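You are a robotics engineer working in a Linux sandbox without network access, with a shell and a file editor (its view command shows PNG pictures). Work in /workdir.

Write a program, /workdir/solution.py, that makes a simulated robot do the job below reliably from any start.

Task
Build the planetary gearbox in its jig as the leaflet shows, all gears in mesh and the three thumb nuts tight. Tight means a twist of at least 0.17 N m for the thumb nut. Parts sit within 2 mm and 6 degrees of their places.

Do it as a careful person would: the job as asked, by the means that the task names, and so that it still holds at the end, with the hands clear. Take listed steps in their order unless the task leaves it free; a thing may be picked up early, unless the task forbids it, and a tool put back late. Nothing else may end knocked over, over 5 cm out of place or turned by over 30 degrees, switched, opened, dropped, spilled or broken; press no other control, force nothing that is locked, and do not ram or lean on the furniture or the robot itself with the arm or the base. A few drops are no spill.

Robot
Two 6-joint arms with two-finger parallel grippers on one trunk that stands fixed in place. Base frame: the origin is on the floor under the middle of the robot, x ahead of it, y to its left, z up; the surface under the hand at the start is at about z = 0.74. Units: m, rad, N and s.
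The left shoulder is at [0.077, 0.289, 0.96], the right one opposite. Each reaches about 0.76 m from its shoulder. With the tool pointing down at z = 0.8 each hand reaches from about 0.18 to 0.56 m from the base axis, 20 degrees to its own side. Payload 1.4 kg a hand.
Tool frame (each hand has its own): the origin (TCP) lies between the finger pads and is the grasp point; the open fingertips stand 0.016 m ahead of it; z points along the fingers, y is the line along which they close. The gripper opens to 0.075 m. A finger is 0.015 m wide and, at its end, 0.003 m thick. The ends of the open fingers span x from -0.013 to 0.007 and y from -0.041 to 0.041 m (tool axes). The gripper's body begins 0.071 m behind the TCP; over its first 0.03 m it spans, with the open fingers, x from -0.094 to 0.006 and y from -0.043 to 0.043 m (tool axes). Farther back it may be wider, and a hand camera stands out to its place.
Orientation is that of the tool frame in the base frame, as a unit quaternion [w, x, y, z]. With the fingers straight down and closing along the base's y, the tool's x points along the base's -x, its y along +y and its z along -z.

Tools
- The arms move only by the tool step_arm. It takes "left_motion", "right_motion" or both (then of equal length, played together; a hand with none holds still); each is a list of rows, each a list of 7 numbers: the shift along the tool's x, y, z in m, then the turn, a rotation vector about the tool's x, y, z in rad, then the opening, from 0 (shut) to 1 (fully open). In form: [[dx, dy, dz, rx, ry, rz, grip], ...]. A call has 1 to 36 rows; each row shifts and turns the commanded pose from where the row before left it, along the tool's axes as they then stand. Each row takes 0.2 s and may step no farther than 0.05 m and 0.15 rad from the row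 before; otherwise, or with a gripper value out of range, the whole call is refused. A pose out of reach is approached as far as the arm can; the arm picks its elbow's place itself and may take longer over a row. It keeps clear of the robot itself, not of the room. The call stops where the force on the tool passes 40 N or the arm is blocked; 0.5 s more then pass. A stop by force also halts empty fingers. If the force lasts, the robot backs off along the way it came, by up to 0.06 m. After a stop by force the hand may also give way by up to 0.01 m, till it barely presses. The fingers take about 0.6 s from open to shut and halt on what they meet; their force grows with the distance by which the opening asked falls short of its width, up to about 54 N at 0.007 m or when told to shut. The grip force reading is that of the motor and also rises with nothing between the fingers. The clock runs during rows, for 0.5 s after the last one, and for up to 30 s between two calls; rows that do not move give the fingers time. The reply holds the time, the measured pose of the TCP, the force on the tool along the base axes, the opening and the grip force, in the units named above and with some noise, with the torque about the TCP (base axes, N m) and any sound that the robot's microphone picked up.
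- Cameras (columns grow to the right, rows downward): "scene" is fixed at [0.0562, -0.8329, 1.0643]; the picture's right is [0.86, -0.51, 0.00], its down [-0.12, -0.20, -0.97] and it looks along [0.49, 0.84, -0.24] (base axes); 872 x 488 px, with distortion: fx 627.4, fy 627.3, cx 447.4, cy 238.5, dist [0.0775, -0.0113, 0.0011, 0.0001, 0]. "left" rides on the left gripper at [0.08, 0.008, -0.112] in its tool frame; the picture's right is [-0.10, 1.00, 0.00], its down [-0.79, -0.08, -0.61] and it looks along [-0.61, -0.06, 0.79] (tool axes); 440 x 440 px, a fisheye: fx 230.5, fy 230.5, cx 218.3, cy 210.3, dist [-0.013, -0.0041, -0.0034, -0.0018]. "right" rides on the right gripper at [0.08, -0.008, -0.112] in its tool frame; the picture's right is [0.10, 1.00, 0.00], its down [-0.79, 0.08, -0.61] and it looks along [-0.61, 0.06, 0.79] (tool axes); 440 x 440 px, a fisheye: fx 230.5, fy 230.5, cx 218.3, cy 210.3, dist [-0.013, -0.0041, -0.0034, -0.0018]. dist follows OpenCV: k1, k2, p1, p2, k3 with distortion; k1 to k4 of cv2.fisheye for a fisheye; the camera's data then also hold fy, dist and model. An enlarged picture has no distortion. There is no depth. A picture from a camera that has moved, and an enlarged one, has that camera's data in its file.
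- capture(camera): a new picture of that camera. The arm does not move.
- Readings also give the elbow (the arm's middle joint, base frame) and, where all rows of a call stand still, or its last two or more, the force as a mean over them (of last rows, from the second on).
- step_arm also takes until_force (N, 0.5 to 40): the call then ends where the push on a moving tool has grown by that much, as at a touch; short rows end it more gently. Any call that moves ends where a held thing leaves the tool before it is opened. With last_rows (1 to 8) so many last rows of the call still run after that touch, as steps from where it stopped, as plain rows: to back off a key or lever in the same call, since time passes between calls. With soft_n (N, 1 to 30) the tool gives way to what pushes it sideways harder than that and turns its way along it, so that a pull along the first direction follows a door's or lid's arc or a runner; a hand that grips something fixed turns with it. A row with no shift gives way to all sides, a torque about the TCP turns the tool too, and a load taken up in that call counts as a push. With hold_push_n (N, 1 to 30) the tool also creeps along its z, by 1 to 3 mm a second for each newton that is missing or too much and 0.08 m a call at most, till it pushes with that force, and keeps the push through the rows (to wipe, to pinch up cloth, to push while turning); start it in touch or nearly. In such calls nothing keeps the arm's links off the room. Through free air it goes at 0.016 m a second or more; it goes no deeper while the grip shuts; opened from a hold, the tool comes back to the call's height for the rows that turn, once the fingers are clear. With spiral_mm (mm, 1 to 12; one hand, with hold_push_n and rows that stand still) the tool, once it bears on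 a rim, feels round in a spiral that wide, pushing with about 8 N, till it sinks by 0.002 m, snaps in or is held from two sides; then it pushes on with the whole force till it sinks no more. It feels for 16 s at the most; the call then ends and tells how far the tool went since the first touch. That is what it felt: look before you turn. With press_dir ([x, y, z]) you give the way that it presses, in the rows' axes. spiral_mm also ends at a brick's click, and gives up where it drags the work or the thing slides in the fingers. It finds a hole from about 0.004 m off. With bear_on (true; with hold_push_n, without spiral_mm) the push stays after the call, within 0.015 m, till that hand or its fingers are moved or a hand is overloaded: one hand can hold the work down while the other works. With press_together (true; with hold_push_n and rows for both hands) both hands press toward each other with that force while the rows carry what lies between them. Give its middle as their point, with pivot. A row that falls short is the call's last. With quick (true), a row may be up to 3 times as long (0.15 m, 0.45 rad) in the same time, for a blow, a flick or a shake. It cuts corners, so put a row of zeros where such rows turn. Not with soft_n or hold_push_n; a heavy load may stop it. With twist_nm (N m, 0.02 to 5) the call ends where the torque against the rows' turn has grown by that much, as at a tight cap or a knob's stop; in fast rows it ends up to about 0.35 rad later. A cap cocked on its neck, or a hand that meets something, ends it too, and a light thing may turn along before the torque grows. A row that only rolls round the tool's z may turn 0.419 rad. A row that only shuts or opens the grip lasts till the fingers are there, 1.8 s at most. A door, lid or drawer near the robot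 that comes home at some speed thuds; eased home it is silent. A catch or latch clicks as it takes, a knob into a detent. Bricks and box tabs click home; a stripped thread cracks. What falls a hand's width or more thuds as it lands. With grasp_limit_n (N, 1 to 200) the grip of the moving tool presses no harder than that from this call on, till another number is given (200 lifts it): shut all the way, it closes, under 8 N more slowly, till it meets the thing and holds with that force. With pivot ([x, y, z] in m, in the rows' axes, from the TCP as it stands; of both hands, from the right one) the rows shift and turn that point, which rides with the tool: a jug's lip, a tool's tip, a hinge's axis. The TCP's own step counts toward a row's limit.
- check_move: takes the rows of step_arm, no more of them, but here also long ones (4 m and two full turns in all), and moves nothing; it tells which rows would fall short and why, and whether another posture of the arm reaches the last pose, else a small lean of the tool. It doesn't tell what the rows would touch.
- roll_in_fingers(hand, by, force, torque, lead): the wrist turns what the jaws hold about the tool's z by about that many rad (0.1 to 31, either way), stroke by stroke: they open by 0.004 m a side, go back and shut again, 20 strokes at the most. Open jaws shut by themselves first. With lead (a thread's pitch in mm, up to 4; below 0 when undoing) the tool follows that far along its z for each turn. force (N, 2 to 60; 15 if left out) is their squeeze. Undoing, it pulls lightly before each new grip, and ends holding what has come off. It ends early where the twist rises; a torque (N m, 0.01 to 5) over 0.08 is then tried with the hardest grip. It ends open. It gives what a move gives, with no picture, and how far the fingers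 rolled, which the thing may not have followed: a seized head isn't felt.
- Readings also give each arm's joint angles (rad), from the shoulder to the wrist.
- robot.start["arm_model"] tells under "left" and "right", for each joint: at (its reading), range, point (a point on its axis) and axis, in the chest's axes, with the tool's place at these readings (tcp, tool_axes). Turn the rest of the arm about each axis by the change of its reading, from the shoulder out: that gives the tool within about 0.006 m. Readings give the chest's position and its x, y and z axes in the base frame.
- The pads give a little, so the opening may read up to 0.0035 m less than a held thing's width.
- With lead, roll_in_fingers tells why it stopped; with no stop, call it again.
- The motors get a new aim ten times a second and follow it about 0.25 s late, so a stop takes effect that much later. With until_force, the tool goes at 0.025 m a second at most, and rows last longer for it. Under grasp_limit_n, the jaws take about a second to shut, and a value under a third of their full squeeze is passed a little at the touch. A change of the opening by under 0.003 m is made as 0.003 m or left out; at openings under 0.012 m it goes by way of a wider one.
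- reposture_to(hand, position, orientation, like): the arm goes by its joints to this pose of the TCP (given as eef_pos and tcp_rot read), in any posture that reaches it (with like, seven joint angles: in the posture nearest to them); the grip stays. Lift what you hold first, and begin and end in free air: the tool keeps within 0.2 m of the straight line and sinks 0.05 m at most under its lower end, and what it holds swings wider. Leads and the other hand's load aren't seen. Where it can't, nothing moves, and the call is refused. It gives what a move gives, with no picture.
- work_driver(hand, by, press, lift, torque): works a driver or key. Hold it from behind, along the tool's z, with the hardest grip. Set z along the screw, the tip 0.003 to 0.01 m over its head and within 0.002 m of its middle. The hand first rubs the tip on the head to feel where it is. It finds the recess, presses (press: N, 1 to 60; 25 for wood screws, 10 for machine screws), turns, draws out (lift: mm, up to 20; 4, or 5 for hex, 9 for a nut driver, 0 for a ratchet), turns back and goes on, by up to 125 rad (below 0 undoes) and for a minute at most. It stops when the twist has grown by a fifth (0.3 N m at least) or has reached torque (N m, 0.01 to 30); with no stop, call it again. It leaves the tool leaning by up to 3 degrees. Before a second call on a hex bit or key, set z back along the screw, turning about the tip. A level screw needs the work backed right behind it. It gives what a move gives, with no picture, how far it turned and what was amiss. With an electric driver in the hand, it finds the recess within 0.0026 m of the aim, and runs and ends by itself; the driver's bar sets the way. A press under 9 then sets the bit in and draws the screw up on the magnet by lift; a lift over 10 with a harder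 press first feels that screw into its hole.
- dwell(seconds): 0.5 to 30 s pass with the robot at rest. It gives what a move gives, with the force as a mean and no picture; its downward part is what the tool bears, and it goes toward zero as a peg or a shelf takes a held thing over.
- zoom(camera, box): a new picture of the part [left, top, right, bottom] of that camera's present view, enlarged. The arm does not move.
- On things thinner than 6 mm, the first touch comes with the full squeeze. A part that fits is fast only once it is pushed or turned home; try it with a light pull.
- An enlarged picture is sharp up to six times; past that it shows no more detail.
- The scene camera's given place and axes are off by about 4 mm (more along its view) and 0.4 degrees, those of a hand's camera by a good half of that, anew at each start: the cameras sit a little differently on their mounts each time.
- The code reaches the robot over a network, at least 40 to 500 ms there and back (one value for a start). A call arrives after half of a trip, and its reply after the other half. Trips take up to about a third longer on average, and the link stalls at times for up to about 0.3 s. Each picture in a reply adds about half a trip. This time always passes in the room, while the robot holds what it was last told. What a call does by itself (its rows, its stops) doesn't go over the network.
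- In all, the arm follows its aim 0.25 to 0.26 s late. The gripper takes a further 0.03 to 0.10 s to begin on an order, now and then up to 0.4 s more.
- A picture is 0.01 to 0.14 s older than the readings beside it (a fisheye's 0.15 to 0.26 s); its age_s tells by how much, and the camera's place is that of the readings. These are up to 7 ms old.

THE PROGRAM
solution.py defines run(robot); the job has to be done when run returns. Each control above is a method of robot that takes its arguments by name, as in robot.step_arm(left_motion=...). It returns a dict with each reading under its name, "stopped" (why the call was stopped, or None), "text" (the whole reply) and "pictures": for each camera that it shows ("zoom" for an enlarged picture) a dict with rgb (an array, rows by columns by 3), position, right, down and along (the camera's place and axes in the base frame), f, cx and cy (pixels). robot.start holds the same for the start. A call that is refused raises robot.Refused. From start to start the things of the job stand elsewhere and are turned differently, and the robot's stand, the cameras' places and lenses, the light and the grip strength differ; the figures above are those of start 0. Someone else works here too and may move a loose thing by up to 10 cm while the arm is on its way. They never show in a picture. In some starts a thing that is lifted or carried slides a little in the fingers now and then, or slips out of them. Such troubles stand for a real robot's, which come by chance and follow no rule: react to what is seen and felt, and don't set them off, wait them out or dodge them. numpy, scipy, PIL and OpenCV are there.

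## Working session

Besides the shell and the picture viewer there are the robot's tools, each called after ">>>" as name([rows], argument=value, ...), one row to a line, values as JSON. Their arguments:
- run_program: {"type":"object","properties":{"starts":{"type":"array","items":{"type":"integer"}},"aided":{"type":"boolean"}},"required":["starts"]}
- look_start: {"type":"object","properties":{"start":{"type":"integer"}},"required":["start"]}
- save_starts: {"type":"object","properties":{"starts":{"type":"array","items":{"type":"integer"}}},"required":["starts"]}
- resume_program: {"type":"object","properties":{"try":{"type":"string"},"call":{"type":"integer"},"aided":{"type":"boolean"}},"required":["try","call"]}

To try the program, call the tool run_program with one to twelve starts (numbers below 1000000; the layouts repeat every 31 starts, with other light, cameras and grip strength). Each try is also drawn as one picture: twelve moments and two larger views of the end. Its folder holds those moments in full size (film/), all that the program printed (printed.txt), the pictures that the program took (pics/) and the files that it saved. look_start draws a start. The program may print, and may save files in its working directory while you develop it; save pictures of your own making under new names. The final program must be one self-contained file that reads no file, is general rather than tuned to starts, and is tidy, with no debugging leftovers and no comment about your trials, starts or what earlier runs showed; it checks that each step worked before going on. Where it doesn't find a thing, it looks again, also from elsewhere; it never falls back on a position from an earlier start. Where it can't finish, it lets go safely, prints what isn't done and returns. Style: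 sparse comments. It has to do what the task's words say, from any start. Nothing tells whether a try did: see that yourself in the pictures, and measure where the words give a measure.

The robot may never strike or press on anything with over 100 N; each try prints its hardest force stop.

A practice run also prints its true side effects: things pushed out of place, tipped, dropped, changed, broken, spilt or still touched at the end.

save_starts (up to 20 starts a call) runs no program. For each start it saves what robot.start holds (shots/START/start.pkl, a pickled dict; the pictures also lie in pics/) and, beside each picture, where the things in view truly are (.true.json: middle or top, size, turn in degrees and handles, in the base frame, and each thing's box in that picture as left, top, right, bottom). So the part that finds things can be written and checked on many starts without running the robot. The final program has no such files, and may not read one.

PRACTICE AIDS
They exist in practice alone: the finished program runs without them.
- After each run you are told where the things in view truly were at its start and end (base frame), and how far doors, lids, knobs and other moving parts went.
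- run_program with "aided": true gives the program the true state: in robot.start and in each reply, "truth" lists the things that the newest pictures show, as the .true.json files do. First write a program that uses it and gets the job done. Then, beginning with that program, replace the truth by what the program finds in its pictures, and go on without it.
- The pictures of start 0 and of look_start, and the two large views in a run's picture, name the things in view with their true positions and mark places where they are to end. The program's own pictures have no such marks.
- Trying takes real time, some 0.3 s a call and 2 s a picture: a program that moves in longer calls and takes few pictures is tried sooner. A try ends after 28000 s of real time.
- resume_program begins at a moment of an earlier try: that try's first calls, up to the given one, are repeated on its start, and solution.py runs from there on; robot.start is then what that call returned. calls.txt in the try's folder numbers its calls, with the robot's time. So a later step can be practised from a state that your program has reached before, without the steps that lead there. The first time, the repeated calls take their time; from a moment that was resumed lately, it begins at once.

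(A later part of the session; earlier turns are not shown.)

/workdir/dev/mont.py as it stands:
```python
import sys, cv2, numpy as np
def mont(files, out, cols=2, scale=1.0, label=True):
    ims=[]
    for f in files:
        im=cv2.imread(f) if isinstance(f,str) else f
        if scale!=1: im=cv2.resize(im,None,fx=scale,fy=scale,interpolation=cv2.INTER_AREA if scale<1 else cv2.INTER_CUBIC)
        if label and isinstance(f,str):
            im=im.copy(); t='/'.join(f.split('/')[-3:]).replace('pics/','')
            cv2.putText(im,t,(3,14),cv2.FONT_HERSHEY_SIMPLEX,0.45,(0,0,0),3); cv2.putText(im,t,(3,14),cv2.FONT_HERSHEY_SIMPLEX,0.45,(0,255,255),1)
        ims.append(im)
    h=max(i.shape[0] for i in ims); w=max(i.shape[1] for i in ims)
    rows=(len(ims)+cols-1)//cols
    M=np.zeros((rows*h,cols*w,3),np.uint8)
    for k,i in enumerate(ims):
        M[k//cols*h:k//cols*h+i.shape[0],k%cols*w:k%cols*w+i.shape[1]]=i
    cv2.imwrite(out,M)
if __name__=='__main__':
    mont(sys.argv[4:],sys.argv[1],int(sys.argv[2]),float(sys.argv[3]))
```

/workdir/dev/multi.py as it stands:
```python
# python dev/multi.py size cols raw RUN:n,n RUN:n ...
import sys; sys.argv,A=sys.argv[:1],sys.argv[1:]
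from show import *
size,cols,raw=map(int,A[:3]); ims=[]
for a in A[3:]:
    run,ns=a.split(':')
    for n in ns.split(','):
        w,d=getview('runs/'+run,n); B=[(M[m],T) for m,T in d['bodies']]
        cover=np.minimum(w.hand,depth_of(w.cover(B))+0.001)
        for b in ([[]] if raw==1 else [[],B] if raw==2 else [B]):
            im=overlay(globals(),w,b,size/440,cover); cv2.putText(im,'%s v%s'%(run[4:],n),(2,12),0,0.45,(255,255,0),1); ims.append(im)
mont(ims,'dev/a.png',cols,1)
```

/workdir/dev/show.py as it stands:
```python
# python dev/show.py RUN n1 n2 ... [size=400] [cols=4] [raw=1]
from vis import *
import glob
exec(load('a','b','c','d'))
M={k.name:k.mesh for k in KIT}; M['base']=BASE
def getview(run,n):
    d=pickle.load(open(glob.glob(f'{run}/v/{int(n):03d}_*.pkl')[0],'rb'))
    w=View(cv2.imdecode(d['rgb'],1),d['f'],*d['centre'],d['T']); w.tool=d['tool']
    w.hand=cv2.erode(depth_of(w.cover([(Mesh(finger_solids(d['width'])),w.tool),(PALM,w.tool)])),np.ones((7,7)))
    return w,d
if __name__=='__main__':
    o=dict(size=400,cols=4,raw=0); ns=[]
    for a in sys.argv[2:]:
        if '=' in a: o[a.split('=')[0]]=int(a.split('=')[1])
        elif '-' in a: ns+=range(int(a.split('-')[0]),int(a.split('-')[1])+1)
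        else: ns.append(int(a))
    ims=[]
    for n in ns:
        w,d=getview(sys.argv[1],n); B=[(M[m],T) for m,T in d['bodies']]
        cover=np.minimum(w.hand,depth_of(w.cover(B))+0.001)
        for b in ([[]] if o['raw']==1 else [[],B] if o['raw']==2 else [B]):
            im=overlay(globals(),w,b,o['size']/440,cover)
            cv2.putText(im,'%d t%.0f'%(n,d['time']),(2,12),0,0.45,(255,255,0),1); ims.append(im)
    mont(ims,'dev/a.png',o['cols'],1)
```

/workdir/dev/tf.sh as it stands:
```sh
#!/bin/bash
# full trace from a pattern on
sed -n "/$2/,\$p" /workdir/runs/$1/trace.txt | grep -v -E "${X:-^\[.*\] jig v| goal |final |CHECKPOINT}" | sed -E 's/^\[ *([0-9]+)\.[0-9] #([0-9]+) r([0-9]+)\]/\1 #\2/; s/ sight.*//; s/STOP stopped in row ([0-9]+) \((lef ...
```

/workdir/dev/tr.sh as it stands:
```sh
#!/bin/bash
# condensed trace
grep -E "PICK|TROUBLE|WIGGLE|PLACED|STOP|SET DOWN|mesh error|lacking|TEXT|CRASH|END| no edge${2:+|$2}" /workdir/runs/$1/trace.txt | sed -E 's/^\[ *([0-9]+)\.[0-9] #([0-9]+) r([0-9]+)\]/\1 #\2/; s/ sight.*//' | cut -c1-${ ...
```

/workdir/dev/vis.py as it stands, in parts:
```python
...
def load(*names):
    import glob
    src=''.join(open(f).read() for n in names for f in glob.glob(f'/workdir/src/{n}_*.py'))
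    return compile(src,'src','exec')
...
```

>>> run_program(starts=[0,11,21,1,4,6,7,12,13,14,16,18], aided=true)

```text
start 0: the program ran to its end; ended at 230 s after 160 calls; force stops 0; side effects: none; picture: runs/020_start0/film.png
truly, at the start (base frame, m): output bearing middle [0.363, -0.307, 0.758], turned -96.0 degrees; output carrier middle [0.615, -0.1, 0.772], turned 86.0 degrees; middle carrier middle [0.48, -0.227, 0.77], turned -110.0 degrees; middle sun gear middle [0.373, 0.047, 0.768], turned 140.0 degrees; input sun gear middle [0.388, -0.019, 0.77], turned 109.0 degrees; planet gear middle [0.445, 0.346, 0.746], turned -27.0 degrees; planet gear middle [0.505, 0.306, 0.76], turned 88.0 degrees; planet gear middle [0.397, 0.248, 0.76], turned 176.0 degrees; planet gear middle [0.384, 0.31, 0.76], turned 31.0 degrees; planet gear middle [0.454, 0.265, 0.76], turned 156.0 degrees; planet gear middle [0.435, 0.132, 0.76], turned 73.0 degrees; ring gear middle [0.61, 0.285, 0.764], turned 135.0 degrees; ring gear middle [0.556, 0.119, 0.764], turned -94.0 degrees; gearbox spider middle [0.563, -0.308, 0.767], turned -82.0 degrees; hand crank middle [0.409, -0.158, 0.768], turned 48.0 degrees; thumb nut middle [0.369, -0.39, 0.75], turned 114.0 degrees
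truly, at the end (base frame, m): output bearing middle [0.49, -0.03, 0.776], turned 72.0 degrees; output carrier middle [0.484, -0.031, 0.778], turned 91.0 degrees; middle carrier middle [0.48, -0.227, 0.77], turned -110.0 degrees; middle sun gear middle [0.49, -0.031, 0.799], turned -177.0 degrees; input sun gear middle [0.388, -0.019, 0.77], turned 109.0 degrees; planet gear middle [0.445, 0.346, 0.746], turned -27.0 degrees; planet gear middle [0.505, 0.306, 0.76], turned 88.0 degrees; planet gear middle [0.397, 0.248, 0.76], turned 176.0 degrees; planet gear middle [0.384, 0.31, 0.76], turned 31.0 degrees; planet gear middle [0.454, 0.265, 0.76], turned 156.0 degrees; planet gear middle [0.435, 0.132, 0.76], turned 73.0 degrees; ring gear middle [0.61, 0.285, 0.764], turned 135.0 degrees; ring gear middle [0.556, 0.119, 0.764], turned -94.0 degrees; gearbox spider middle [0.563, -0.308, 0.767], turned -82.0 degrees; hand crank middle [0.409, -0.158, 0.768], turned 48.0 degrees; thumb nut middle [0.369, -0.39, 0.75], turned 114.0 degrees
The gearbox is built and its thumb nuts are tight.

start 11: the program ran to its end; ended at 301 s after 189 calls; force stops 0; side effects: none; picture: runs/020_start11/film.png
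truly, at the start (base frame, m): output bearing middle [0.428, 0.035, 0.758], turned 22.0 degrees; output carrier middle [0.626, -0.14, 0.772], turned 31.0 degrees; middle carrier middle [0.53, -0.227, 0.77], turned -110.0 degrees; middle sun gear middle [0.367, -0.127, 0.75], turned 22.0 degrees; input sun gear middle [0.544, -0.135, 0.77], turned -106.0 degrees; planet gear middle [0.51, 0.311, 0.76], turned -87.0 degrees; planet gear middle [0.55, 0.209, 0.76], turned -43.0 degrees; planet gear middle [0.421, 0.085, 0.76], turned -68.0 degrees; planet gear middle [0.398, 0.156, 0.754], turned -62.0 degrees; planet gear middle [0.43, -0.037, 0.76], turned -172.0 degrees; planet gear middle [0.408, 0.315, 0.76], turned -135.0 degrees; ring gear middle [0.667, 0.335, 0.758], turned -79.0 degrees; ring gear middle [0.606, 0.119, 0.764], turned -94.0 degrees; gearbox spider middle [0.613, -0.308, 0.767], turned -82.0 degrees; hand crank middle [0.512, -0.353, 0.768], turned -35.0 degrees; thumb nut middle [0.395, -0.24, 0.75], turned -56.0 degrees
truly, at the end (base frame, m): output bearing middle [0.54, -0.03, 0.776], turned -18.0 degrees; output carrier middle [0.535, -0.028, 0.778], turned 80.0 degrees; middle carrier middle [0.53, -0.227, 0.77], turned -110.0 degrees; middle sun gear middle [0.541, -0.029, 0.799], turned -46.0 degrees; input sun gear middle [0.544, -0.135, 0.77], turned -106.0 degrees; planet gear middle [0.51, 0.311, 0.76], turned -87.0 degrees; planet gear middle [0.55, 0.209, 0.76], turned -43.0 degrees; planet gear middle [0.421, 0.085, 0.76], turned -68.0 degrees; planet gear middle [0.398, 0.156, 0.754], turned -61.0 degrees; planet gear middle [0.43, -0.037, 0.76], turned -172.0 degrees; planet gear middle [0.408, 0.315, 0.76], turned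 -135.0 degrees; ring gear middle [0.667, 0.335, 0.758], turned -79.0 degrees; ring gear middle [0.606, 0.119, 0.764], turned -94.0 degrees; gearbox spider middle [0.613, -0.308, 0.767], turned -82.0 degrees; hand crank middle [0.512, -0.353, 0.768], turned -35.0 degrees; thumb nut middle [0.395, -0.24, 0.75], turned -56.0 degrees
The gearbox is built and its thumb nuts are tight.

start 21: the program ran to its end; ended at 236 s after 167 calls; force stops 0; side effects: none; picture: runs/020_start21/film.png
truly, at the start (base frame, m): output bearing middle [0.497, -0.495, 0.744], turned 63.0 degrees; output carrier middle [0.653, -0.212, 0.772], turned 108.0 degrees; middle carrier middle [0.53, -0.327, 0.77], turned -110.0 degrees; middle sun gear middle [0.488, 0.033, 0.768], turned 168.0 degrees; input sun gear middle [0.446, -0.219, 0.77], turned -143.0 degrees; planet gear middle [0.443, 0.239, 0.746], turned -131.0 degrees; planet gear middle [0.508, 0.105, 0.76], turned 96.0 degrees; planet gear middle [0.408, 0.04, 0.76], turned -86.0 degrees; planet gear middle [0.559, 0.121, 0.76], turned 27.0 degrees; planet gear middle [0.427, -0.158, 0.76], turned -109.0 degrees; planet gear middle [0.392, -0.054, 0.753], turned 91.0 degrees; ring gear middle [0.554, 0.224, 0.764], turned -17.0 degrees; ring gear middle [0.606, 0.019, 0.764], turned -94.0 degrees; gearbox spider middle [0.613, -0.408, 0.767], turned -82.0 degrees; hand crank middle [0.515, -0.438, 0.768], turned 55.0 degrees; thumb nut middle [0.436, -0.489, 0.752], turned 117.0 degrees
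truly, at the end (base frame, m): output bearing middle [0.54, -0.13, 0.776], turned 144.0 degrees; output carrier middle [0.534, -0.131, 0.778], turned 99.0 degrees; middle carrier middle [0.53, -0.327, 0.77], turned -110.0 degrees; middle sun gear middle [0.54, -0.13, 0.799], turned 170.0 degrees; input sun gear middle [0.446, -0.219, 0.77], turned -143.0 degrees; planet gear middle [0.443, 0.239, 0.746], turned -131.0 degrees; planet gear middle [0.508, 0.105, 0.76], turned 96.0 degrees; planet gear middle [0.408, 0.04, 0.76], turned -86.0 degrees; planet gear middle [0.559, 0.121, 0.76], turned 27.0 degrees; planet gear middle [0.427, -0.158, 0.76], turned -109.0 degrees; planet gear middle [0.392, -0.054, 0.753], turned 91.0 degrees; ring gear middle [0.554, 0.224, 0.764], turned -17.0 degrees; ring gear middle [0.606, 0.019, 0.764], turned -94.0 degrees; gearbox spider middle [0.613, -0.408, 0.767], turned -82.0 degrees; hand crank middle [0.515, -0.438, 0.768], turned 55.0 degrees; thumb nut middle [0.436, -0.489, 0.752], turned 117.0 degrees
The gearbox is built and its thumb nuts are tight.

start 1: the program ran to its end; ended at 289 s after 166 calls; force stops 0; side effects: none; picture: runs/020_start1/film.png
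truly, at the start (base frame, m): output bearing middle [0.399, 0.183, 0.758], turned 103.0 degrees; output carrier middle [0.54, -0.098, 0.772], turned 14.0 degrees; middle carrier middle [0.48, -0.177, 0.77], turned -110.0 degrees; middle sun gear middle [0.335, -0.103, 0.753], turned 88.0 degrees; input sun gear middle [0.39, -0.193, 0.77], turned 73.0 degrees; planet gear middle [0.472, 0.384, 0.746], turned -56.0 degrees; planet gear middle [0.448, 0.258, 0.76], turned -79.0 degrees; planet gear middle [0.441, 0.13, 0.76], turned 105.0 degrees; planet gear middle [0.458, 0.201, 0.76], turned 20.0 degrees; planet gear middle [0.37, 0.254, 0.76], turned -5.0 degrees; planet gear middle [0.406, 0.353, 0.76], turned 90.0 degrees; ring gear middle [0.572, 0.378, 0.762], turned 94.0 degrees; ring gear middle [0.556, 0.169, 0.764], turned -94.0 degrees; gearbox spider middle [0.563, -0.258, 0.767], turned -82.0 degrees; hand crank middle [0.367, 0.036, 0.768], turned 161.0 degrees; thumb nut middle [0.444, -0.287, 0.761], turned -70.0 degrees
truly, at the end (base frame, m): output bearing middle [0.49, 0.02, 0.776], turned 56.0 degrees; output carrier middle [0.484, 0.021, 0.778], turned 71.0 degrees; middle carrier middle [0.48, -0.177, 0.77], turned -110.0 degrees; middle sun gear middle [0.49, 0.019, 0.799], turned 11.0 degrees; input sun gear middle [0.39, -0.193, 0.77], turned 73.0 degrees; planet gear middle [0.472, 0.384, 0.746], turned -56.0 degrees; planet gear middle [0.448, 0.258, 0.76], turned -79.0 degrees; planet gear middle [0.441, 0.13, 0.76], turned 105.0 degrees; planet gear middle [0.458, 0.201, 0.76], turned 20.0 degrees; planet gear middle [0.37, 0.254, 0.76], turned -5.0 degrees; planet gear middle [0.406, 0.353, 0.76], turned 90.0 degrees; ring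 gear middle [0.572, 0.378, 0.762], turned 94.0 degrees; ring gear middle [0.556, 0.169, 0.764], turned -94.0 degrees; gearbox spider middle [0.563, -0.258, 0.767], turned -82.0 degrees; hand crank middle [0.367, 0.036, 0.768], turned 161.0 degrees; thumb nut middle [0.444, -0.287, 0.761], turned -70.0 degrees
The gearbox is built and its thumb nuts are tight.

start 4: the program ran to its end; ended at 241 s after 157 calls; force stops 0; side effects: none; picture: runs/020_start4/film.png
truly, at the start (base frame, m): output bearing middle [0.456, 0.102, 0.758], turned 152.0 degrees; output carrier middle [0.601, -0.152, 0.772], turned 65.0 degrees; middle carrier middle [0.48, -0.277, 0.77], turned -110.0 degrees; middle sun gear middle [0.376, -0.161, 0.768], turned 25.0 degrees; input sun gear middle [0.389, -0.476, 0.751], turned 177.0 degrees; planet gear middle [0.375, -0.096, 0.76], turned 56.0 degrees; planet gear middle [0.513, 0.196, 0.76], turned -85.0 degrees; planet gear middle [0.436, 0.024, 0.76], turned -117.0 degrees; planet gear middle [0.382, 0.258, 0.76], turned 19.0 degrees; planet gear middle [0.326, 0.03, 0.746], turned 163.0 degrees; planet gear middle [0.49, 0.278, 0.753], turned -112.0 degrees; ring gear middle [0.612, 0.212, 0.764], turned 156.0 degrees; ring gear middle [0.556, 0.069, 0.764], turned -94.0 degrees; gearbox spider middle [0.563, -0.358, 0.767], turned -82.0 degrees; hand crank middle [0.526, -0.452, 0.754], turned -166.0 degrees; thumb nut middle [0.467, -0.426, 0.761], turned -60.0 degrees
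truly, at the end (base frame, m): output bearing middle [0.49, -0.08, 0.776], turned -176.0 degrees; output carrier middle [0.485, -0.077, 0.778], turned 60.0 degrees; middle carrier middle [0.48, -0.277, 0.77], turned -110.0 degrees; middle sun gear middle [0.491, -0.08, 0.799], turned -90.0 degrees; input sun gear middle [0.389, -0.476, 0.751], turned 177.0 degrees; planet gear middle [0.375, -0.096, 0.76], turned 56.0 degrees; planet gear middle [0.513, 0.196, 0.76], turned -85.0 degrees; planet gear middle [0.436, 0.024, 0.76], turned -117.0 degrees; planet gear middle [0.382, 0.258, 0.76], turned 19.0 degrees; planet gear middle [0.326, 0.03, 0.746], turned 163.0 degrees; planet gear middle [0.49, 0.278, 0.753], turned -113.0 degrees; ring gear middle [0.612, 0.212, 0.764], turned 156.0 degrees; ring gear middle [0.556, 0.069, 0.764], turned -94.0 degrees; gearbox spider middle [0.563, -0.358, 0.767], turned -82.0 degrees; hand crank middle [0.526, -0.452, 0.754], turned -166.0 degrees; thumb nut middle [0.467, -0.426, 0.761], turned -60.0 degrees
The gearbox is built and its thumb nuts are tight.

start 6: the program ran to its end; ended at 236 s after 176 calls; force stops 0; side effects: none; picture: runs/020_start6/film.png
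truly, at the start (base frame, m): output bearing middle [0.476, -0.043, 0.758], turned 105.0 degrees; output carrier middle [0.7, -0.1, 0.772], turned 163.0 degrees; middle carrier middle [0.58, -0.327, 0.77], turned -110.0 degrees; middle sun gear middle [0.498, -0.255, 0.768], turned -83.0 degrees; input sun gear middle [0.495, -0.312, 0.77], turned -99.0 degrees; planet gear middle [0.541, -0.004, 0.76], turned -84.0 degrees; planet gear middle [0.548, 0.108, 0.76], turned -79.0 degrees; planet gear middle [0.447, 0.144, 0.754], turned 155.0 degrees; planet gear middle [0.448, 0.245, 0.746], turned 134.0 degrees; planet gear middle [0.491, -0.097, 0.76], turned 110.0 degrees; planet gear middle [0.515, 0.216, 0.76], turned -75.0 degrees; ring gear middle [0.69, 0.187, 0.764], turned -8.0 degrees; ring gear middle [0.634, 0.008, 0.764], turned 89.0 degrees; gearbox spider middle [0.663, -0.408, 0.767], turned -82.0 degrees; hand crank middle [0.569, -0.425, 0.768], turned 58.0 degrees; thumb nut middle [0.445, -0.399, 0.75], turned -70.0 degrees
truly, at the end (base frame, m): output bearing middle [0.589, -0.13, 0.776], turned 65.0 degrees; output carrier middle [0.699, -0.099, 0.773], turned 154.0 degrees; middle carrier middle [0.58, -0.327, 0.77], turned -110.0 degrees; middle sun gear middle [0.498, -0.255, 0.768], turned -83.0 degrees; input sun gear middle [0.495, -0.312, 0.77], turned -99.0 degrees; planet gear middle [0.541, -0.004, 0.76], turned -84.0 degrees; planet gear middle [0.548, 0.108, 0.76], turned -79.0 degrees; planet gear middle [0.447, 0.144, 0.754], turned 155.0 degrees; planet gear middle [0.448, 0.245, 0.746], turned 134.0 degrees; planet gear middle [0.491, -0.097, 0.76], turned 110.0 degrees; planet gear middle [0.515, 0.216, 0.76], turned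 -75.0 degrees; ring gear middle [0.69, 0.187, 0.764], turned -8.0 degrees; ring gear middle [0.634, 0.008, 0.764], turned 89.0 degrees; gearbox spider middle [0.663, -0.408, 0.767], turned -82.0 degrees; hand crank middle [0.569, -0.425, 0.768], turned 58.0 degrees; thumb nut middle [0.445, -0.399, 0.75], turned -70.0 degrees
Stopped: the output carrier is not where it was thought to be. Not done: output carrier, middle sun.

start 7: the program ran to its end; ended at 222 s after 167 calls; force stops 0; side effects: none; picture: runs/020_start7/film.png
truly, at the start (base frame, m): output bearing middle [0.55, -0.399, 0.758], turned 39.0 degrees; output carrier middle [0.645, -0.283, 0.772], turned 123.0 degrees; middle carrier middle [0.53, -0.327, 0.77], turned -110.0 degrees; middle sun gear middle [0.416, -0.081, 0.768], turned 12.0 degrees; input sun gear middle [0.499, -0.404, 0.77], turned -136.0 degrees; planet gear middle [0.479, 0.066, 0.76], turned -90.0 degrees; planet gear middle [0.444, 0.215, 0.76], turned 34.0 degrees; planet gear middle [0.419, -0.026, 0.76], turned -32.0 degrees; planet gear middle [0.546, 0.246, 0.746], turned -163.0 degrees; planet gear middle [0.52, -0.002, 0.76], turned -16.0 degrees; planet gear middle [0.397, 0.049, 0.753], turned -25.0 degrees; ring gear middle [0.606, 0.156, 0.764], turned -84.0 degrees; ring gear middle [0.606, 0.019, 0.764], turned -94.0 degrees; gearbox spider middle [0.613, -0.408, 0.767], turned -82.0 degrees; hand crank middle [0.392, -0.259, 0.763], turned 173.0 degrees; thumb nut middle [0.442, -0.143, 0.761], turned 62.0 degrees
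truly, at the end (base frame, m): output bearing middle [0.541, -0.13, 0.776], turned 54.0 degrees; output carrier middle [0.54, -0.136, 0.778], turned 171.0 degrees; middle carrier middle [0.53, -0.327, 0.77], turned -110.0 degrees; middle sun gear middle [0.541, -0.131, 0.799], turned -38.0 degrees; input sun gear middle [0.499, -0.404, 0.77], turned -136.0 degrees; planet gear middle [0.479, 0.066, 0.76], turned -90.0 degrees; planet gear middle [0.444, 0.215, 0.76], turned 34.0 degrees; planet gear middle [0.419, -0.026, 0.76], turned -32.0 degrees; planet gear middle [0.546, 0.246, 0.746], turned -163.0 degrees; planet gear middle [0.52, -0.002, 0.76], turned -16.0 degrees; planet gear middle [0.396, 0.05, 0.753], turned -24.0 degrees; ring gear middle [0.606, 0.156, 0.764], turned -84.0 degrees; ring gear middle [0.606, 0.019, 0.764], turned -94.0 degrees; gearbox spider middle [0.613, -0.408, 0.767], turned -82.0 degrees; hand crank middle [0.392, -0.259, 0.763], turned 173.0 degrees; thumb nut middle [0.442, -0.143, 0.761], turned 62.0 degrees
The gearbox is built and its thumb nuts are tight.

start 12: the program ran to its end; ended at 266 s after 201 calls; force stops 0; side effects: none; picture: runs/020_start12/film.png
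truly, at the start (base frame, m): output bearing middle [0.356, 0.007, 0.758], turned -28.0 degrees; output carrier middle [0.616, -0.007, 0.772], turned -77.0 degrees; middle carrier middle [0.48, -0.177, 0.77], turned -110.0 degrees; middle sun gear middle [0.453, -0.256, 0.768], turned 168.0 degrees; input sun gear middle [0.312, -0.286, 0.751], turned 145.0 degrees; planet gear middle [0.465, 0.331, 0.76], turned -40.0 degrees; planet gear middle [0.459, 0.255, 0.76], turned 55.0 degrees; planet gear middle [0.435, 0.149, 0.76], turned -157.0 degrees; planet gear middle [0.352, 0.393, 0.746], turned 136.0 degrees; planet gear middle [0.378, 0.168, 0.76], turned 137.0 degrees; planet gear middle [0.582, 0.397, 0.746], turned 11.0 degrees; ring gear middle [0.556, 0.306, 0.764], turned -84.0 degrees; ring gear middle [0.556, 0.169, 0.764], turned -94.0 degrees; gearbox spider middle [0.563, -0.258, 0.767], turned -82.0 degrees; hand crank middle [0.471, -0.349, 0.761], turned -143.0 degrees; thumb nut middle [0.364, -0.208, 0.761], turned 164.0 degrees
truly, at the end (base frame, m): output bearing middle [0.49, 0.019, 0.776], turned -40.0 degrees; output carrier middle [0.642, -0.006, 0.757], turned -108.0 degrees; middle carrier middle [0.48, -0.177, 0.77], turned -110.0 degrees; middle sun gear middle [0.453, -0.256, 0.768], turned 168.0 degrees; input sun gear middle [0.312, -0.286, 0.751], turned 145.0 degrees; planet gear middle [0.465, 0.331, 0.76], turned -40.0 degrees; planet gear middle [0.459, 0.255, 0.76], turned 55.0 degrees; planet gear middle [0.435, 0.149, 0.76], turned -157.0 degrees; planet gear middle [0.352, 0.393, 0.746], turned 136.0 degrees; planet gear middle [0.378, 0.168, 0.76], turned 137.0 degrees; planet gear middle [0.582, 0.397, 0.746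], turned 11.0 degrees; ring gear middle [0.556, 0.306, 0.764], turned -84.0 degrees; ring gear middle [0.556, 0.169, 0.764], turned -94.0 degrees; gearbox spider middle [0.563, -0.258, 0.767], turned -82.0 degrees; hand crank middle [0.471, -0.349, 0.761], turned -144.0 degrees; thumb nut middle [0.364, -0.208, 0.761], turned 164.0 degrees
Stopped: the output carrier is not where it was thought to be. Not done: output carrier, middle sun.

start 13: the program ran to its end; ended at 274 s after 158 calls; force stops 0; side effects: none; picture: runs/020_start13/film.png
truly, at the start (base frame, m): output bearing middle [0.465, -0.142, 0.758], turned 33.0 degrees; output carrier middle [0.706, -0.153, 0.772], turned -85.0 degrees; middle carrier middle [0.58, -0.277, 0.77], turned -110.0 degrees; middle sun gear middle [0.461, -0.281, 0.768], turned 157.0 degrees; input sun gear middle [0.535, -0.451, 0.756], turned -72.0 degrees; planet gear middle [0.444, 0.169, 0.754], turned 90.0 degrees; planet gear middle [0.447, 0.034, 0.754], turned -103.0 degrees; planet gear middle [0.494, -0.201, 0.76], turned -173.0 degrees; planet gear middle [0.554, 0.024, 0.76], turned 2.0 degrees; planet gear middle [0.562, 0.17, 0.76], turned -98.0 degrees; planet gear middle [0.515, 0.292, 0.746], turned -23.0 degrees; ring gear middle [0.661, 0.294, 0.759], turned -23.0 degrees; ring gear middle [0.656, 0.069, 0.764], turned -94.0 degrees; gearbox spider middle [0.663, -0.358, 0.767], turned -82.0 degrees; hand crank middle [0.463, -0.05, 0.768], turned 34.0 degrees; thumb nut middle [0.464, -0.335, 0.761], turned 73.0 degrees
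truly, at the end (base frame, m): output bearing middle [0.59, -0.08, 0.776], turned 67.0 degrees; output carrier middle [0.594, -0.076, 0.778], turned -50.0 degrees; middle carrier middle [0.58, -0.277, 0.77], turned -110.0 degrees; middle sun gear middle [0.59, -0.079, 0.799], turned 102.0 degrees; input sun gear middle [0.535, -0.451, 0.756], turned -72.0 degrees; planet gear middle [0.444, 0.169, 0.754], turned 90.0 degrees; planet gear middle [0.447, 0.034, 0.754], turned -102.0 degrees; planet gear middle [0.494, -0.201, 0.76], turned -173.0 degrees; planet gear middle [0.554, 0.024, 0.76], turned 2.0 degrees; planet gear middle [0.562, 0.17, 0.76], turned -98.0 degrees; planet gear middle [0.515, 0.292, 0.746], turned -23.0 degrees; ring gear middle [0.661, 0.295, 0.759], turned -23.0 degrees; ring gear middle [0.656, 0.069, 0.764], turned -94.0 degrees; gearbox spider middle [0.663, -0.358, 0.767], turned -82.0 degrees; hand crank middle [0.463, -0.05, 0.768], turned 34.0 degrees; thumb nut middle [0.464, -0.335, 0.761], turned 73.0 degrees
The gearbox is built and its thumb nuts are tight.

start 14: the program ran to its end; ended at 253 s after 154 calls; force stops 0; side effects: none; picture: runs/020_start14/film.png
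truly, at the start (base frame, m): output bearing middle [0.448, -0.199, 0.758], turned 2.0 degrees; output carrier middle [0.57, -0.057, 0.773], turned 164.0 degrees; middle carrier middle [0.48, -0.127, 0.77], turned -110.0 degrees; middle sun gear middle [0.379, -0.003, 0.768], turned -161.0 degrees; input sun gear middle [0.518, -0.299, 0.756], turned 148.0 degrees; planet gear middle [0.467, 0.374, 0.76], turned 95.0 degrees; planet gear middle [0.376, 0.082, 0.76], turned -93.0 degrees; planet gear middle [0.46, 0.232, 0.76], turned 146.0 degrees; planet gear middle [0.416, 0.43, 0.753], turned 157.0 degrees; planet gear middle [0.37, 0.263, 0.76], turned -77.0 degrees; planet gear middle [0.391, 0.192, 0.76], turned -63.0 degrees; ring gear middle [0.592, 0.392, 0.764], turned 50.0 degrees; ring gear middle [0.556, 0.219, 0.764], turned -94.0 degrees; gearbox spider middle [0.563, -0.208, 0.767], turned -82.0 degrees; hand crank middle [0.402, -0.311, 0.754], turned 21.0 degrees; thumb nut middle [0.345, -0.218, 0.75], turned 75.0 degrees
truly, at the end (base frame, m): output bearing middle [0.49, 0.07, 0.776], turned 48.0 degrees; output carrier middle [0.491, 0.064, 0.778], turned -177.0 degrees; middle carrier middle [0.48, -0.127, 0.77], turned -110.0 degrees; middle sun gear middle [0.49, 0.07, 0.799], turned -131.0 degrees; input sun gear middle [0.518, -0.299, 0.756], turned 148.0 degrees; planet gear middle [0.467, 0.374, 0.76], turned 95.0 degrees; planet gear middle [0.376, 0.082, 0.76], turned -93.0 degrees; planet gear middle [0.46, 0.232, 0.76], turned 146.0 degrees; planet gear middle [0.416, 0.43, 0.753], turned 156.0 degrees; planet gear middle [0.37, 0.263, 0.76], turned -77.0 degrees; planet gear middle [0.391, 0.192, 0.76], turned -63.0 degrees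; ring gear middle [0.592, 0.392, 0.764], turned 50.0 degrees; ring gear middle [0.556, 0.219, 0.764], turned -94.0 degrees; gearbox spider middle [0.563, -0.208, 0.767], turned -82.0 degrees; hand crank middle [0.402, -0.311, 0.754], turned 21.0 degrees; thumb nut middle [0.345, -0.218, 0.75], turned 75.0 degrees
The gearbox is built and its thumb nuts are tight.

start 16: the program ran to its end; ended at 237 s after 176 calls; force stops 0; side effects: none; picture: runs/020_start16/film.png
truly, at the start (base frame, m): output bearing middle [0.465, -0.092, 0.758], turned -90.0 degrees; output carrier middle [0.6, -0.043, 0.772], turned 57.0 degrees; middle carrier middle [0.48, -0.177, 0.77], turned -110.0 degrees; middle sun gear middle [0.368, -0.001, 0.768], turned 73.0 degrees; input sun gear middle [0.512, -0.086, 0.77], turned -2.0 degrees; planet gear middle [0.446, 0.385, 0.753], turned 0.0 degrees; planet gear middle [0.429, 0.235, 0.76], turned -25.0 degrees; planet gear middle [0.387, 0.174, 0.76], turned -23.0 degrees; planet gear middle [0.44, 0.311, 0.76], turned 67.0 degrees; planet gear middle [0.366, 0.344, 0.76], turned -31.0 degrees; planet gear middle [0.509, 0.396, 0.746], turned 86.0 degrees; ring gear middle [0.556, 0.306, 0.764], turned -84.0 degrees; ring gear middle [0.556, 0.169, 0.764], turned -94.0 degrees; gearbox spider middle [0.563, -0.258, 0.767], turned -82.0 degrees; hand crank middle [0.454, -0.3, 0.768], turned 3.0 degrees; thumb nut middle [0.344, -0.11, 0.75], turned -25.0 degrees
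truly, at the end (base frame, m): output bearing middle [0.49, 0.02, 0.776], turned -28.0 degrees; output carrier middle [0.485, 0.023, 0.778], turned 64.0 degrees; middle carrier middle [0.481, -0.177, 0.77], turned -110.0 degrees; middle sun gear middle [0.491, 0.02, 0.799], turned 46.0 degrees; input sun gear middle [0.512, -0.086, 0.77], turned -2.0 degrees; planet gear middle [0.446, 0.385, 0.753], turned 0.0 degrees; planet gear middle [0.429, 0.235, 0.76], turned -25.0 degrees; planet gear middle [0.387, 0.174, 0.76], turned -23.0 degrees; planet gear middle [0.44, 0.311, 0.76], turned 67.0 degrees; planet gear middle [0.366, 0.344, 0.76], turned -31.0 degrees; planet gear middle [0.509, 0.396, 0.746], turned 86.0 degrees; ring gear middle [0.556, 0.306, 0.764], turned -84.0 degrees; ring gear middle [0.556, 0.17, 0.764], turned -94.0 degrees; gearbox spider middle [0.563, -0.258, 0.767], turned -82.0 degrees; hand crank middle [0.454, -0.3, 0.768], turned 3.0 degrees; thumb nut middle [0.344, -0.11, 0.75], turned -26.0 degrees
The gearbox is built and its thumb nuts are tight.

start 18: the program ran to its end; ended at 345 s after 186 calls; force stops 0; side effects: none; picture: runs/020_start18/film.png
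truly, at the start (base frame, m): output bearing middle [0.45, -0.337, 0.752], turned -146.0 degrees; output carrier middle [0.603, 0.061, 0.772], turned 74.0 degrees; middle carrier middle [0.48, -0.177, 0.77], turned -110.0 degrees; middle sun gear middle [0.356, 0.034, 0.768], turned -78.0 degrees; input sun gear middle [0.307, -0.031, 0.751], turned 133.0 degrees; planet gear middle [0.382, 0.139, 0.76], turned -39.0 degrees; planet gear middle [0.403, 0.295, 0.76], turned -142.0 degrees; planet gear middle [0.434, 0.169, 0.76], turned -45.0 degrees; planet gear middle [0.37, 0.089, 0.76], turned 16.0 degrees; planet gear middle [0.399, 0.362, 0.76], turned 11.0 degrees; planet gear middle [0.363, 0.205, 0.76], turned 66.0 degrees; ring gear middle [0.553, 0.354, 0.764], turned 96.0 degrees; ring gear middle [0.556, 0.169, 0.764], turned -94.0 degrees; gearbox spider middle [0.563, -0.258, 0.767], turned -82.0 degrees; hand crank middle [0.445, -0.257, 0.768], turned -39.0 degrees; thumb nut middle [0.39, -0.213, 0.761], turned -90.0 degrees
truly, at the end (base frame, m): output bearing middle [0.49, 0.02, 0.776], turned -26.0 degrees; output carrier middle [0.485, 0.022, 0.778], turned 67.0 degrees; middle carrier middle [0.48, -0.177, 0.77], turned -110.0 degrees; middle sun gear middle [0.49, 0.02, 0.799], turned 14.0 degrees; input sun gear middle [0.307, -0.031, 0.751], turned 133.0 degrees; planet gear middle [0.382, 0.139, 0.76], turned -39.0 degrees; planet gear middle [0.403, 0.295, 0.76], turned -142.0 degrees; planet gear middle [0.434, 0.169, 0.76], turned -45.0 degrees; planet gear middle [0.37, 0.089, 0.76], turned 16.0 degrees; planet gear middle [0.399, 0.362, 0.76], turned 11.0 degrees; planet gear middle [0.363, 0.205, 0.76], turned 66.0 degrees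; ring gear middle [0.553, 0.354, 0.764], turned 96.0 degrees; ring gear middle [0.556, 0.169, 0.764], turned -94.0 degrees; gearbox spider middle [0.563, -0.258, 0.767], turned -82.0 degrees; hand crank middle [0.445, -0.257, 0.768], turned -39.0 degrees; thumb nut middle [0.39, -0.213, 0.761], turned -90.0 degrees
The gearbox is built and its thumb nuts are tight.
```

```bash
cd /workdir; for s in 6 12; do echo "== $s"; X='^\[.*\] jig v|CHECKPOINT' W=175 dev/tf.sh 020_start$s "=== STEP 1" 45; done
```

```text
== 6
173 #124 === STEP 1 output carrier
173 #124 TROUBLE the output carrier is not where it was thought to be
173 #124 SURVEY ['output carrier']
177 #127 identify v68 output carrier OK edge 0.64 col 0.91 n 327 tilt 0 [114.6 36.9 0.8] low 754.0
177 #127 scan v69 [126.8 40.7 -18.6]
177 #127 lacking []
177 #127 PICK output carrier right lean 49 in part 49 tilt 0 w 47.60 slack 0.63
181 #129 identify v70 output carrier OK edge 0.62 col 0.77 n 439 tilt 0 [112.7 36.0 0.6] low 753.8
185 #132  lower [0.7 0.2 20.3 0.1 0.1 -0.0] -> [1.3 0.2 -1.0 0.1 -0.1 -0.1] F [0.4 -0.3 0.4]
186 #133  picked width 46.2 [2.1 -0.2 -0.8 0.2 -0.2 -0.0] [2.5 0.8 0.9]
186 #133  goal [0.0 0.0 2.0 40.0] drop 0.00 lean 49 slack 1.10
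186 #134     TRUE output carrier [117.4 26.9 -5.5] yaw 153 tilt 38
189 #134 STOP r6 the held thing left the tool; the comm
189 #134 TROUBLE the right arm was stopped on its way
189 #134 SET DOWN output carrier
191 #135 TROUBLE the output carrier is not where it was thought to be
191 #135 SURVEY ['output carrier']
193 #138 identify v71 output carrier OK edge 0.64 col 0.91 n 275 tilt 38 [117.1 36.3 -1.5] low 754.0
193 #138 scan v72 [112.0 37.0 -18.6]
193 #138 lacking []
193 #138 TROUBLE the output carrier is not where it was thought to be
193 #138 SURVEY ['output carrier']
195 #141 identify v73 output carrier OK edge 0.60 col 0.89 n 286 tilt 38 [116.7 34.9 -1.9] low 753.7
195 #141 scan v74 [117.0 36.3 -18.6]
195 #141 lacking []
195 #141 TROUBLE the output carrier is not where it was thought to be
195 #141 SURVEY ['output carrier']
198 #144 identify v75 output carrier OK edge 0.60 col 0.88 n 278 tilt 38 [116.2 34.8 -1.9] low 753.6
198 #144 scan v76 [116.7 34.8 -18.6]
198 #144 lacking []
198 #144 TROUBLE the output carrier is not where it was thought to be
198 #144 SURVEY ['output carrier']
201 #147 identify v77 output carrier OK edge 0.62 col 0.89 n 280 tilt 38 [116.5 35.6 -1.9] low 753.7
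201 #147 scan v78 [116.2 34.8 -18.6]
201 #147 lacking []
201 #147 TROUBLE the output carrier is not where it was thought to be
201 #147 SURVEY ['output carrier']
204 #150 identify v79 output carrier OK edge 0.63 col 0.91 n 279 tilt 38 [115.9 37.1 -1.8] low 753.8
204 #150 scan v80 [116.5 35.6 -18.6]
204 #150 lacking []
204 #150 TROUBLE the output carrier is not where it was thought to be
204 #150 SURVEY ['output carrier']
207 #153 identify v81 output carrier OK edge 0.64 col 0.91 n 276 tilt 38 [115.3 37.7 -1.7] low 753.9
207 #153 scan v82 [115.9 37.1 -18.6]
207 #153 lacking []
== 12
194 #145 === STEP 1 output carrier
194 #145 PICK output carrier left lean 42 in part 42 tilt 0 w 47.60 slack 0.44
200 #147 identify v90 output carrier OK edge 0.63 col 0.88 n 389 tilt 0 [121.5 -28.2 -0.6] low 753.7
205 #151  lower [-0.8 1.5 13.6 0.1 0.3 0.4] -> [-1.6 0.7 -1.3 0.0 -0.0 0.3] F [1.8 -0.8 0.2]
205 #152     TRUE output carrier [152.5 -20.7 -23.8] yaw -80 tilt 93
208 #153     TRUE output carrier [158.5 -18.7 -22.9] yaw -107 tilt 110
211 #154  NOT PICKED width 58.1
211 #154 TROUBLE the output carrier is not where it was thought to be
211 #154 SURVEY ['output carrier']
213 #157 identify v91 output carrier OK edge 0.61 col 0.92 n 309 tilt 110 [162.7 -31.4 -22.8] low 739.6
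213 #157 scan v92 [121.4 -28.2 -19.6]
213 #157 lacking []
213 #157 TROUBLE the output carrier is not where it was thought to be
213 #157 SURVEY ['output carrier']
216 #160 identify v93 output carrier OK edge 0.59 col 0.94 n 316 tilt 110 [163.7 -29.2 -23.1] low 739.2
216 #160 scan v94 [162.8 -31.4 -19.9]
216 #160 lacking []
216 #160 TROUBLE the output carrier is not where it was thought to be
216 #160 SURVEY ['output carrier']
219 #163 identify v95 output carrier OK edge 0.59 col 0.94 n 316 tilt 110 [164.6 -29.9 -22.5] low 739.8
219 #163 scan v96 [163.8 -29.2 -19.9]
219 #163 lacking []
219 #163 TROUBLE the output carrier is not where it was thought to be
219 #163 SURVEY ['output carrier']
222 #166 identify v97 output carrier OK edge 0.59 col 0.94 n 313 tilt 110 [163.8 -30.4 -23.0] low 739.3
222 #166 scan v98 [164.6 -29.9 -19.9]
222 #166 lacking []
222 #166 TROUBLE the output carrier is not where it was thought to be
222 #166 SURVEY ['output carrier']
225 #169 identify v99 output carrier OK edge 0.59 col 0.94 n 316 tilt 110 [163.5 -31.1 -22.7] low 739.6
225 #169 scan v100 [163.9 -30.4 -19.9]
225 #169 lacking []
225 #169 TROUBLE the output carrier is not where it was thought to be
225 #169 SURVEY ['output carrier']
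228 #172 identify v101 output carrier OK edge 0.59 col 0.94 n 311 tilt 110 [163.1 -31.2 -22.9] low 739.4
228 #172 scan v102 [163.5 -31.1 -19.9]
228 #172 lacking []
228 #172 TROUBLE the output carrier is not where it was thought to be
228 #172 SURVEY ['output carrier']
232 #175 identify v103 output carrier OK edge 0.59 col 0.94 n 317 tilt 110 [162.9 -31.8 -22.9] low 739.3
232 #175 scan v104 [163.1 -31.2 -19.9]
232 #175 lacking []
232 #175 TROUBLE the output carrier is not where it was thought to be
232 #175 SURVEY ['output carrier']
235 #178 identify v105 output carrier OK edge 0.58 col 0.94 n 315 tilt 110 [162.5 -31.5 -22.4] low 739.9
```

```bash
cd /workdir; for s in 0 11 21 1 4 7 13 14 16 18; do echo "== $s"; W=120 dev/tr.sh 020_start$s "OFF|NO SIDE" | grep -v -E "identify|lacking \[\]|END"; done
```

```text
== 0
118 #78 PICK bearing right lean 4 in part 0 tilt 4 w 28.00 slack 0.71
156 #107 PLACED bearing [0.2 -0.3 0.3 -0.5 -0.4 6.0]
156 #107 PICK output carrier right lean 28 in part 28 tilt 0 w 42.50 slack 0.48
181 #122 STOP stopped in row 3 (right hand): the force on the tool changed by as much as was asked; the commanded pose n
185 #123  WIGGLE 1.50 [-0.7 1.0 -3.9 0.3 -0.1 0.2] F [-1.2 -0.9 0.4]
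191 #133 PLACED output carrier [0.1 -0.0 0.5 0.0 -0.0 0.7]
191 #133 PICK middle sun right lean 22 in part 21 tilt 1 w 26.50 slack 1.19
219 #158 PLACED middle sun [-0.4 -0.2 -0.3 0.2 -0.1 0.0]
== 11
122 #75 PICK bearing left lean 26 in part 28 tilt 3 w 28.00 slack 1.10
149 #91  WIGGLE 1.50 [5.4 -0.3 0.4 -0.3 -2.2 0.9] F [4.2 -0.6 4.7]
164 #109  ranged v56 no edge 0.72 n 16 miss -0.1 angle 73
172 #116 PLACED bearing [0.9 -0.7 -0.7 0.1 0.4 -5.5]
172 #116 PICK output carrier right lean 34 in part 35 tilt 3 w 47.60 slack 0.75
202 #134 STOP stopped in row 3 (right hand): the force on the tool changed by as much as was asked; the commanded pose n
206 #135  WIGGLE 1.50 [-0.2 0.0 -6.5 0.3 -0.4 1.0] F [-0.2 -0.6 -0.7]
212 #144 PLACED output carrier [0.1 -0.5 0.4 0.1 -0.1 1.0]
212 #144 PICK middle sun right lean 49 in part 77 tilt 126 w 26.50 slack 0.69
220 #146  NOT PICKED width 55.6 [3.6 2.0 27.0 -19.1 14.3 -16.9] [-0.5 0.0 0.1]
220 #146 PICK middle sun right lean 14 in part 112 tilt 126 w 26.50 slack 0.86
230 #151 SET DOWN middle sun
243 #156 STOP stopped in row 4 (right hand): the force on the tool changed by as much as was asked; the commanded pose n
246 #158 PICK middle sun right lean 28 in part 63 tilt 90 w 26.50 slack 0.48
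282 #176  WIGGLE 1.50 [-2.0 0.8 -3.3 0.3 -0.7 0.5] F [-0.5 -2.2 1.2]
291 #187 PLACED middle sun [0.3 0.9 -0.1 -0.1 -0.2 0.2]
== 21
116 #79 PICK bearing right lean 14 in part 14 tilt 1 w 28.00 slack 0.81
126 #82  NOT PICKED width 58.1 [-2.3 7.4 37.9 1.5 0.5 0.2] [0.0 -0.5 0.2]
126 #82 PICK bearing right lean 15 in part 14 tilt 1 w 28.00 slack 0.92
154 #108 PLACED bearing [-0.1 0.1 0.1 -0.4 0.2 1.8]
154 #108 PICK output carrier right lean 35 in part 35 tilt 1 w 47.60 slack 0.55
185 #135 PLACED output carrier [0.5 0.1 0.4 0.1 -0.1 -0.2]
185 #135 PICK middle sun right lean 22 in part 21 tilt 1 w 26.50 slack 0.73
217 #155 STOP stopped in row 3 (right hand): the force on the tool changed by as much as was asked; the commanded pose n
221 #156  WIGGLE 1.50 [-1.0 0.0 -6.6 0.4 -0.3 0.7] F [2.5 -0.1 -0.8]
226 #165 PLACED middle sun [-0.2 0.4 -0.1 -0.1 -0.2 0.6]
== 1
137 #77 PICK bearing left lean 14 in part 14 tilt 0 w 28.00 slack 0.88
173 #104 PLACED bearing [-0.1 -0.1 -0.1 0.8 1.0 -2.5]
173 #104 PICK output carrier right lean 21 in part 21 tilt 0 w 47.60 slack 0.77
210 #127 PLACED output carrier [-0.2 -0.2 0.4 -0.1 -0.2 0.3]
210 #127 PICK middle sun right lean 40 in part 49 tilt 89 w 26.50 slack 0.39
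224 #132 SET DOWN middle sun
237 #137 STOP stopped in row 4 (right hand): the force on the tool changed by as much as was asked; the commanded pose n
240 #139 PICK middle sun right lean 28 in part 28 tilt 0 w 26.50 slack 0.93
277 #164 PLACED middle sun [-0.1 -0.5 -0.3 0.0 -0.3 -0.4]
== 4
129 #78 PICK bearing left lean 28 in part 28 tilt 0 w 28.00 slack 1.03
159 #104 PLACED bearing [0.3 -0.3 -0.3 0.1 0.4 -0.1]
159 #104 PICK output carrier right lean 28 in part 28 tilt 0 w 47.60 slack 0.77
193 #129 PLACED output carrier [-0.6 -0.1 0.4 0.0 -0.0 0.1]
193 #129 PICK middle sun right lean 14 in part 14 tilt 0 w 26.50 slack 0.79
230 #155 PLACED middle sun [0.5 0.5 -0.0 -0.2 -0.2 0.1]
== 7
121 #87 PICK bearing right lean 20 in part 21 tilt 1 w 28.00 slack 0.87
148 #104  WIGGLE 1.50 [1.0 0.7 -1.5 0.7 -0.3 0.4] F [-3.8 -1.6 4.2]
155 #115 PLACED bearing [0.2 -0.0 0.1 -0.1 0.3 -0.6]
155 #115 PICK output carrier right lean 35 in part 35 tilt 0 w 42.50 slack 0.60
186 #142 PLACED output carrier [0.5 -0.1 0.4 -0.1 -0.3 0.2]
186 #142 PICK middle sun right lean 22 in part 21 tilt 1 w 26.50 slack 1.04
212 #165 PLACED middle sun [0.1 -0.4 -0.0 -0.2 -0.4 0.6]
== 13
141 #78 PICK bearing right lean 26 in part 28 tilt 2 w 28.00 slack 0.96
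178 #102 PLACED bearing [0.1 0.1 -0.0 -0.3 0.5 0.8]
178 #102 PICK output carrier right lean 42 in part 42 tilt 0 w 47.60 slack 0.54
206 #116 STOP stopped in row 3 (right hand): the force on the tool changed by as much as was asked; the commanded pose n
210 #117  WIGGLE 1.50 [-0.2 -1.0 -6.2 0.1 -0.4 1.0] F [2.3 0.6 -1.4]
221 #128 PLACED output carrier [-0.2 0.4 0.3 0.2 -0.1 0.4]
221 #128 PICK middle sun right lean 28 in part 28 tilt 0 w 26.50 slack 0.87
262 #156 PLACED middle sun [-0.2 0.3 -0.3 -0.2 -0.2 -0.2]
== 14
137 #79 PICK bearing right lean 25 in part 28 tilt 3 w 28.00 slack 0.80
165 #98  ranged v56 no edge 0.57 n 17 miss 0.5 angle 84
171 #103 PLACED bearing [0.0 0.0 -0.1 -0.2 0.5 -0.2]
171 #103 PICK output carrier right lean 26 in part 28 tilt 4 w 47.60 slack 0.64
204 #127 PLACED output carrier [-0.1 -0.3 0.4 0.1 -0.1 2.1]
204 #127 PICK middle sun right lean 28 in part 28 tilt 1 w 26.50 slack 0.98
230 #142 STOP stopped in row 2 (right hand): the force on the tool changed by as much as was asked; the commanded pose n
234 #143  WIGGLE 1.50 [-0.3 0.9 -4.2 0.4 0.1 0.4] F [-0.5 -1.0 0.4]
241 #152 PLACED middle sun [0.3 -0.0 -0.3 -0.0 -0.1 0.7]
== 16
112 #77 PICK bearing left lean 21 in part 21 tilt 2 w 28.00 slack 0.43
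128 #87 TROUBLE the bearing cannot be put in as it is held
128 #87 SET DOWN bearing
138 #92 STOP stopped in row 4 (left hand): the force on the tool changed by as much as was asked; the commanded pose now
140 #94 PICK bearing left lean 7 in part 7 tilt 0 w 28.00 slack 0.79
163 #116 PLACED bearing [0.1 0.5 -0.8 -0.0 0.0 -3.7]
163 #116 PICK output carrier right lean 35 in part 35 tilt 0 w 47.60 slack 0.72
196 #141  WIGGLE 1.50 [0.1 1.7 -0.7 0.8 -0.7 1.6] F [-1.6 -2.7 0.2]
201 #148 PLACED output carrier [0.2 -0.3 0.4 0.2 -0.2 4.2]
201 #148 PICK middle sun right lean 22 in part 21 tilt 1 w 26.50 slack 1.04
227 #174 PLACED middle sun [0.4 0.1 -0.1 -0.1 -0.1 -0.5]
== 18
181 #95 PICK bearing right lean 21 in part 28 tilt 49 w 28.00 slack 0.61
214 #109 STOP stopped in row 1 (right hand): the force on the tool changed by as much as was asked; the commanded pose n
218 #110  WIGGLE 1.50 [0.9 1.9 -2.7 0.7 -0.4 -0.3] F [-2.8 -1.8 1.3]
225 #119 PLACED bearing [0.2 -0.1 -0.1 -0.1 0.4 0.5]
225 #119 PICK output carrier left lean 35 in part 35 tilt 0 w 42.50 slack 0.65
259 #136 STOP stopped in row 3 (left hand): the force on the tool changed by as much as was asked; the commanded pose no
263 #137  WIGGLE 1.50 [-0.2 2.2 -5.0 -0.1 -0.5 0.2] F [-1.6 0.0 0.0]
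271 #146 PLACED output carrier [-0.0 -0.4 0.4 0.0 0.1 1.1]
271 #146 PICK middle sun left lean 20 in part 21 tilt 1 w 26.50 slack 0.94
299 #160 STOP stopped in row 2 (left hand): the force on the tool changed by as much as was asked; the commanded pose no
303 #161  WIGGLE 1.50 [2.4 0.8 -1.0 0.0 -1.6 0.5] F [1.7 -1.6 7.8]
308 #163  WIGGLE 1.50 [3.1 0.3 0.4 0.2 -1.5 0.7] F [0.6 -1.6 8.1]
321 #174 STOP stopped in row 2 (left hand): the force on the tool changed by as much as was asked; the commanded pose no
325 #175  WIGGLE 2.00 [-0.5 0.3 -7.1 -0.0 0.0 0.4] F [2.4 -1.1 -0.8]
333 #184 PLACED middle sun [-0.0 0.2 -0.4 -0.3 -0.3 0.2]
```

```bash
cd /workdir; export OMP_NUM_THREADS=1; python dev/multi.py 360 4 0 020_start6:70,71 020_start12:90,92; cat dev/vis.py | head -30; python - <<'EOF'
import pickle,glob,numpy as np
for f in glob.glob('runs/0*/log.pkl'):
    L=pickle.load(open(f,'rb')); w=[round(l[6]*1e3,1) for l in L if l[6]<0.008]
    if w: print(f,w[:10])
EOF
```

```text
import sys, pickle
sys.path.insert(0,'/workdir/dev')
from mont import mont
def load(*names):
    import glob
    src=''.join(open(f).read() for n in names for f in glob.glob(f'/workdir/src/{n}_*.py'))
    return compile(src,'src','exec')
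def overlay(g,view,bodies,scale=2,cover=None,color=(255,0,255),crop=None):
    np,cv2=g['np'],g['cv2']
    im=cv2.resize(view.rgb[:,:,::-1],None,fx=scale,fy=scale,interpolation=cv2.INTER_CUBIC)
    for mesh,T in bodies:
        P,n,w,o=g['edge_samples'](view,mesh,T,cover,2.0)
        uv=(view.project(g['apply'](T,P))+0.5)*scale-0.5
        for u in np.round(uv).astype(int): im[u[1],u[0]]=color
    return im
runs/016_start8/log.pkl [0.0]
runs/016_start2/log.pkl [0.0, 0.0, 0.0]Traceback (most recent call last):
  File "<stdin>", line 3, in <module>
IndexError: string index out of range
```

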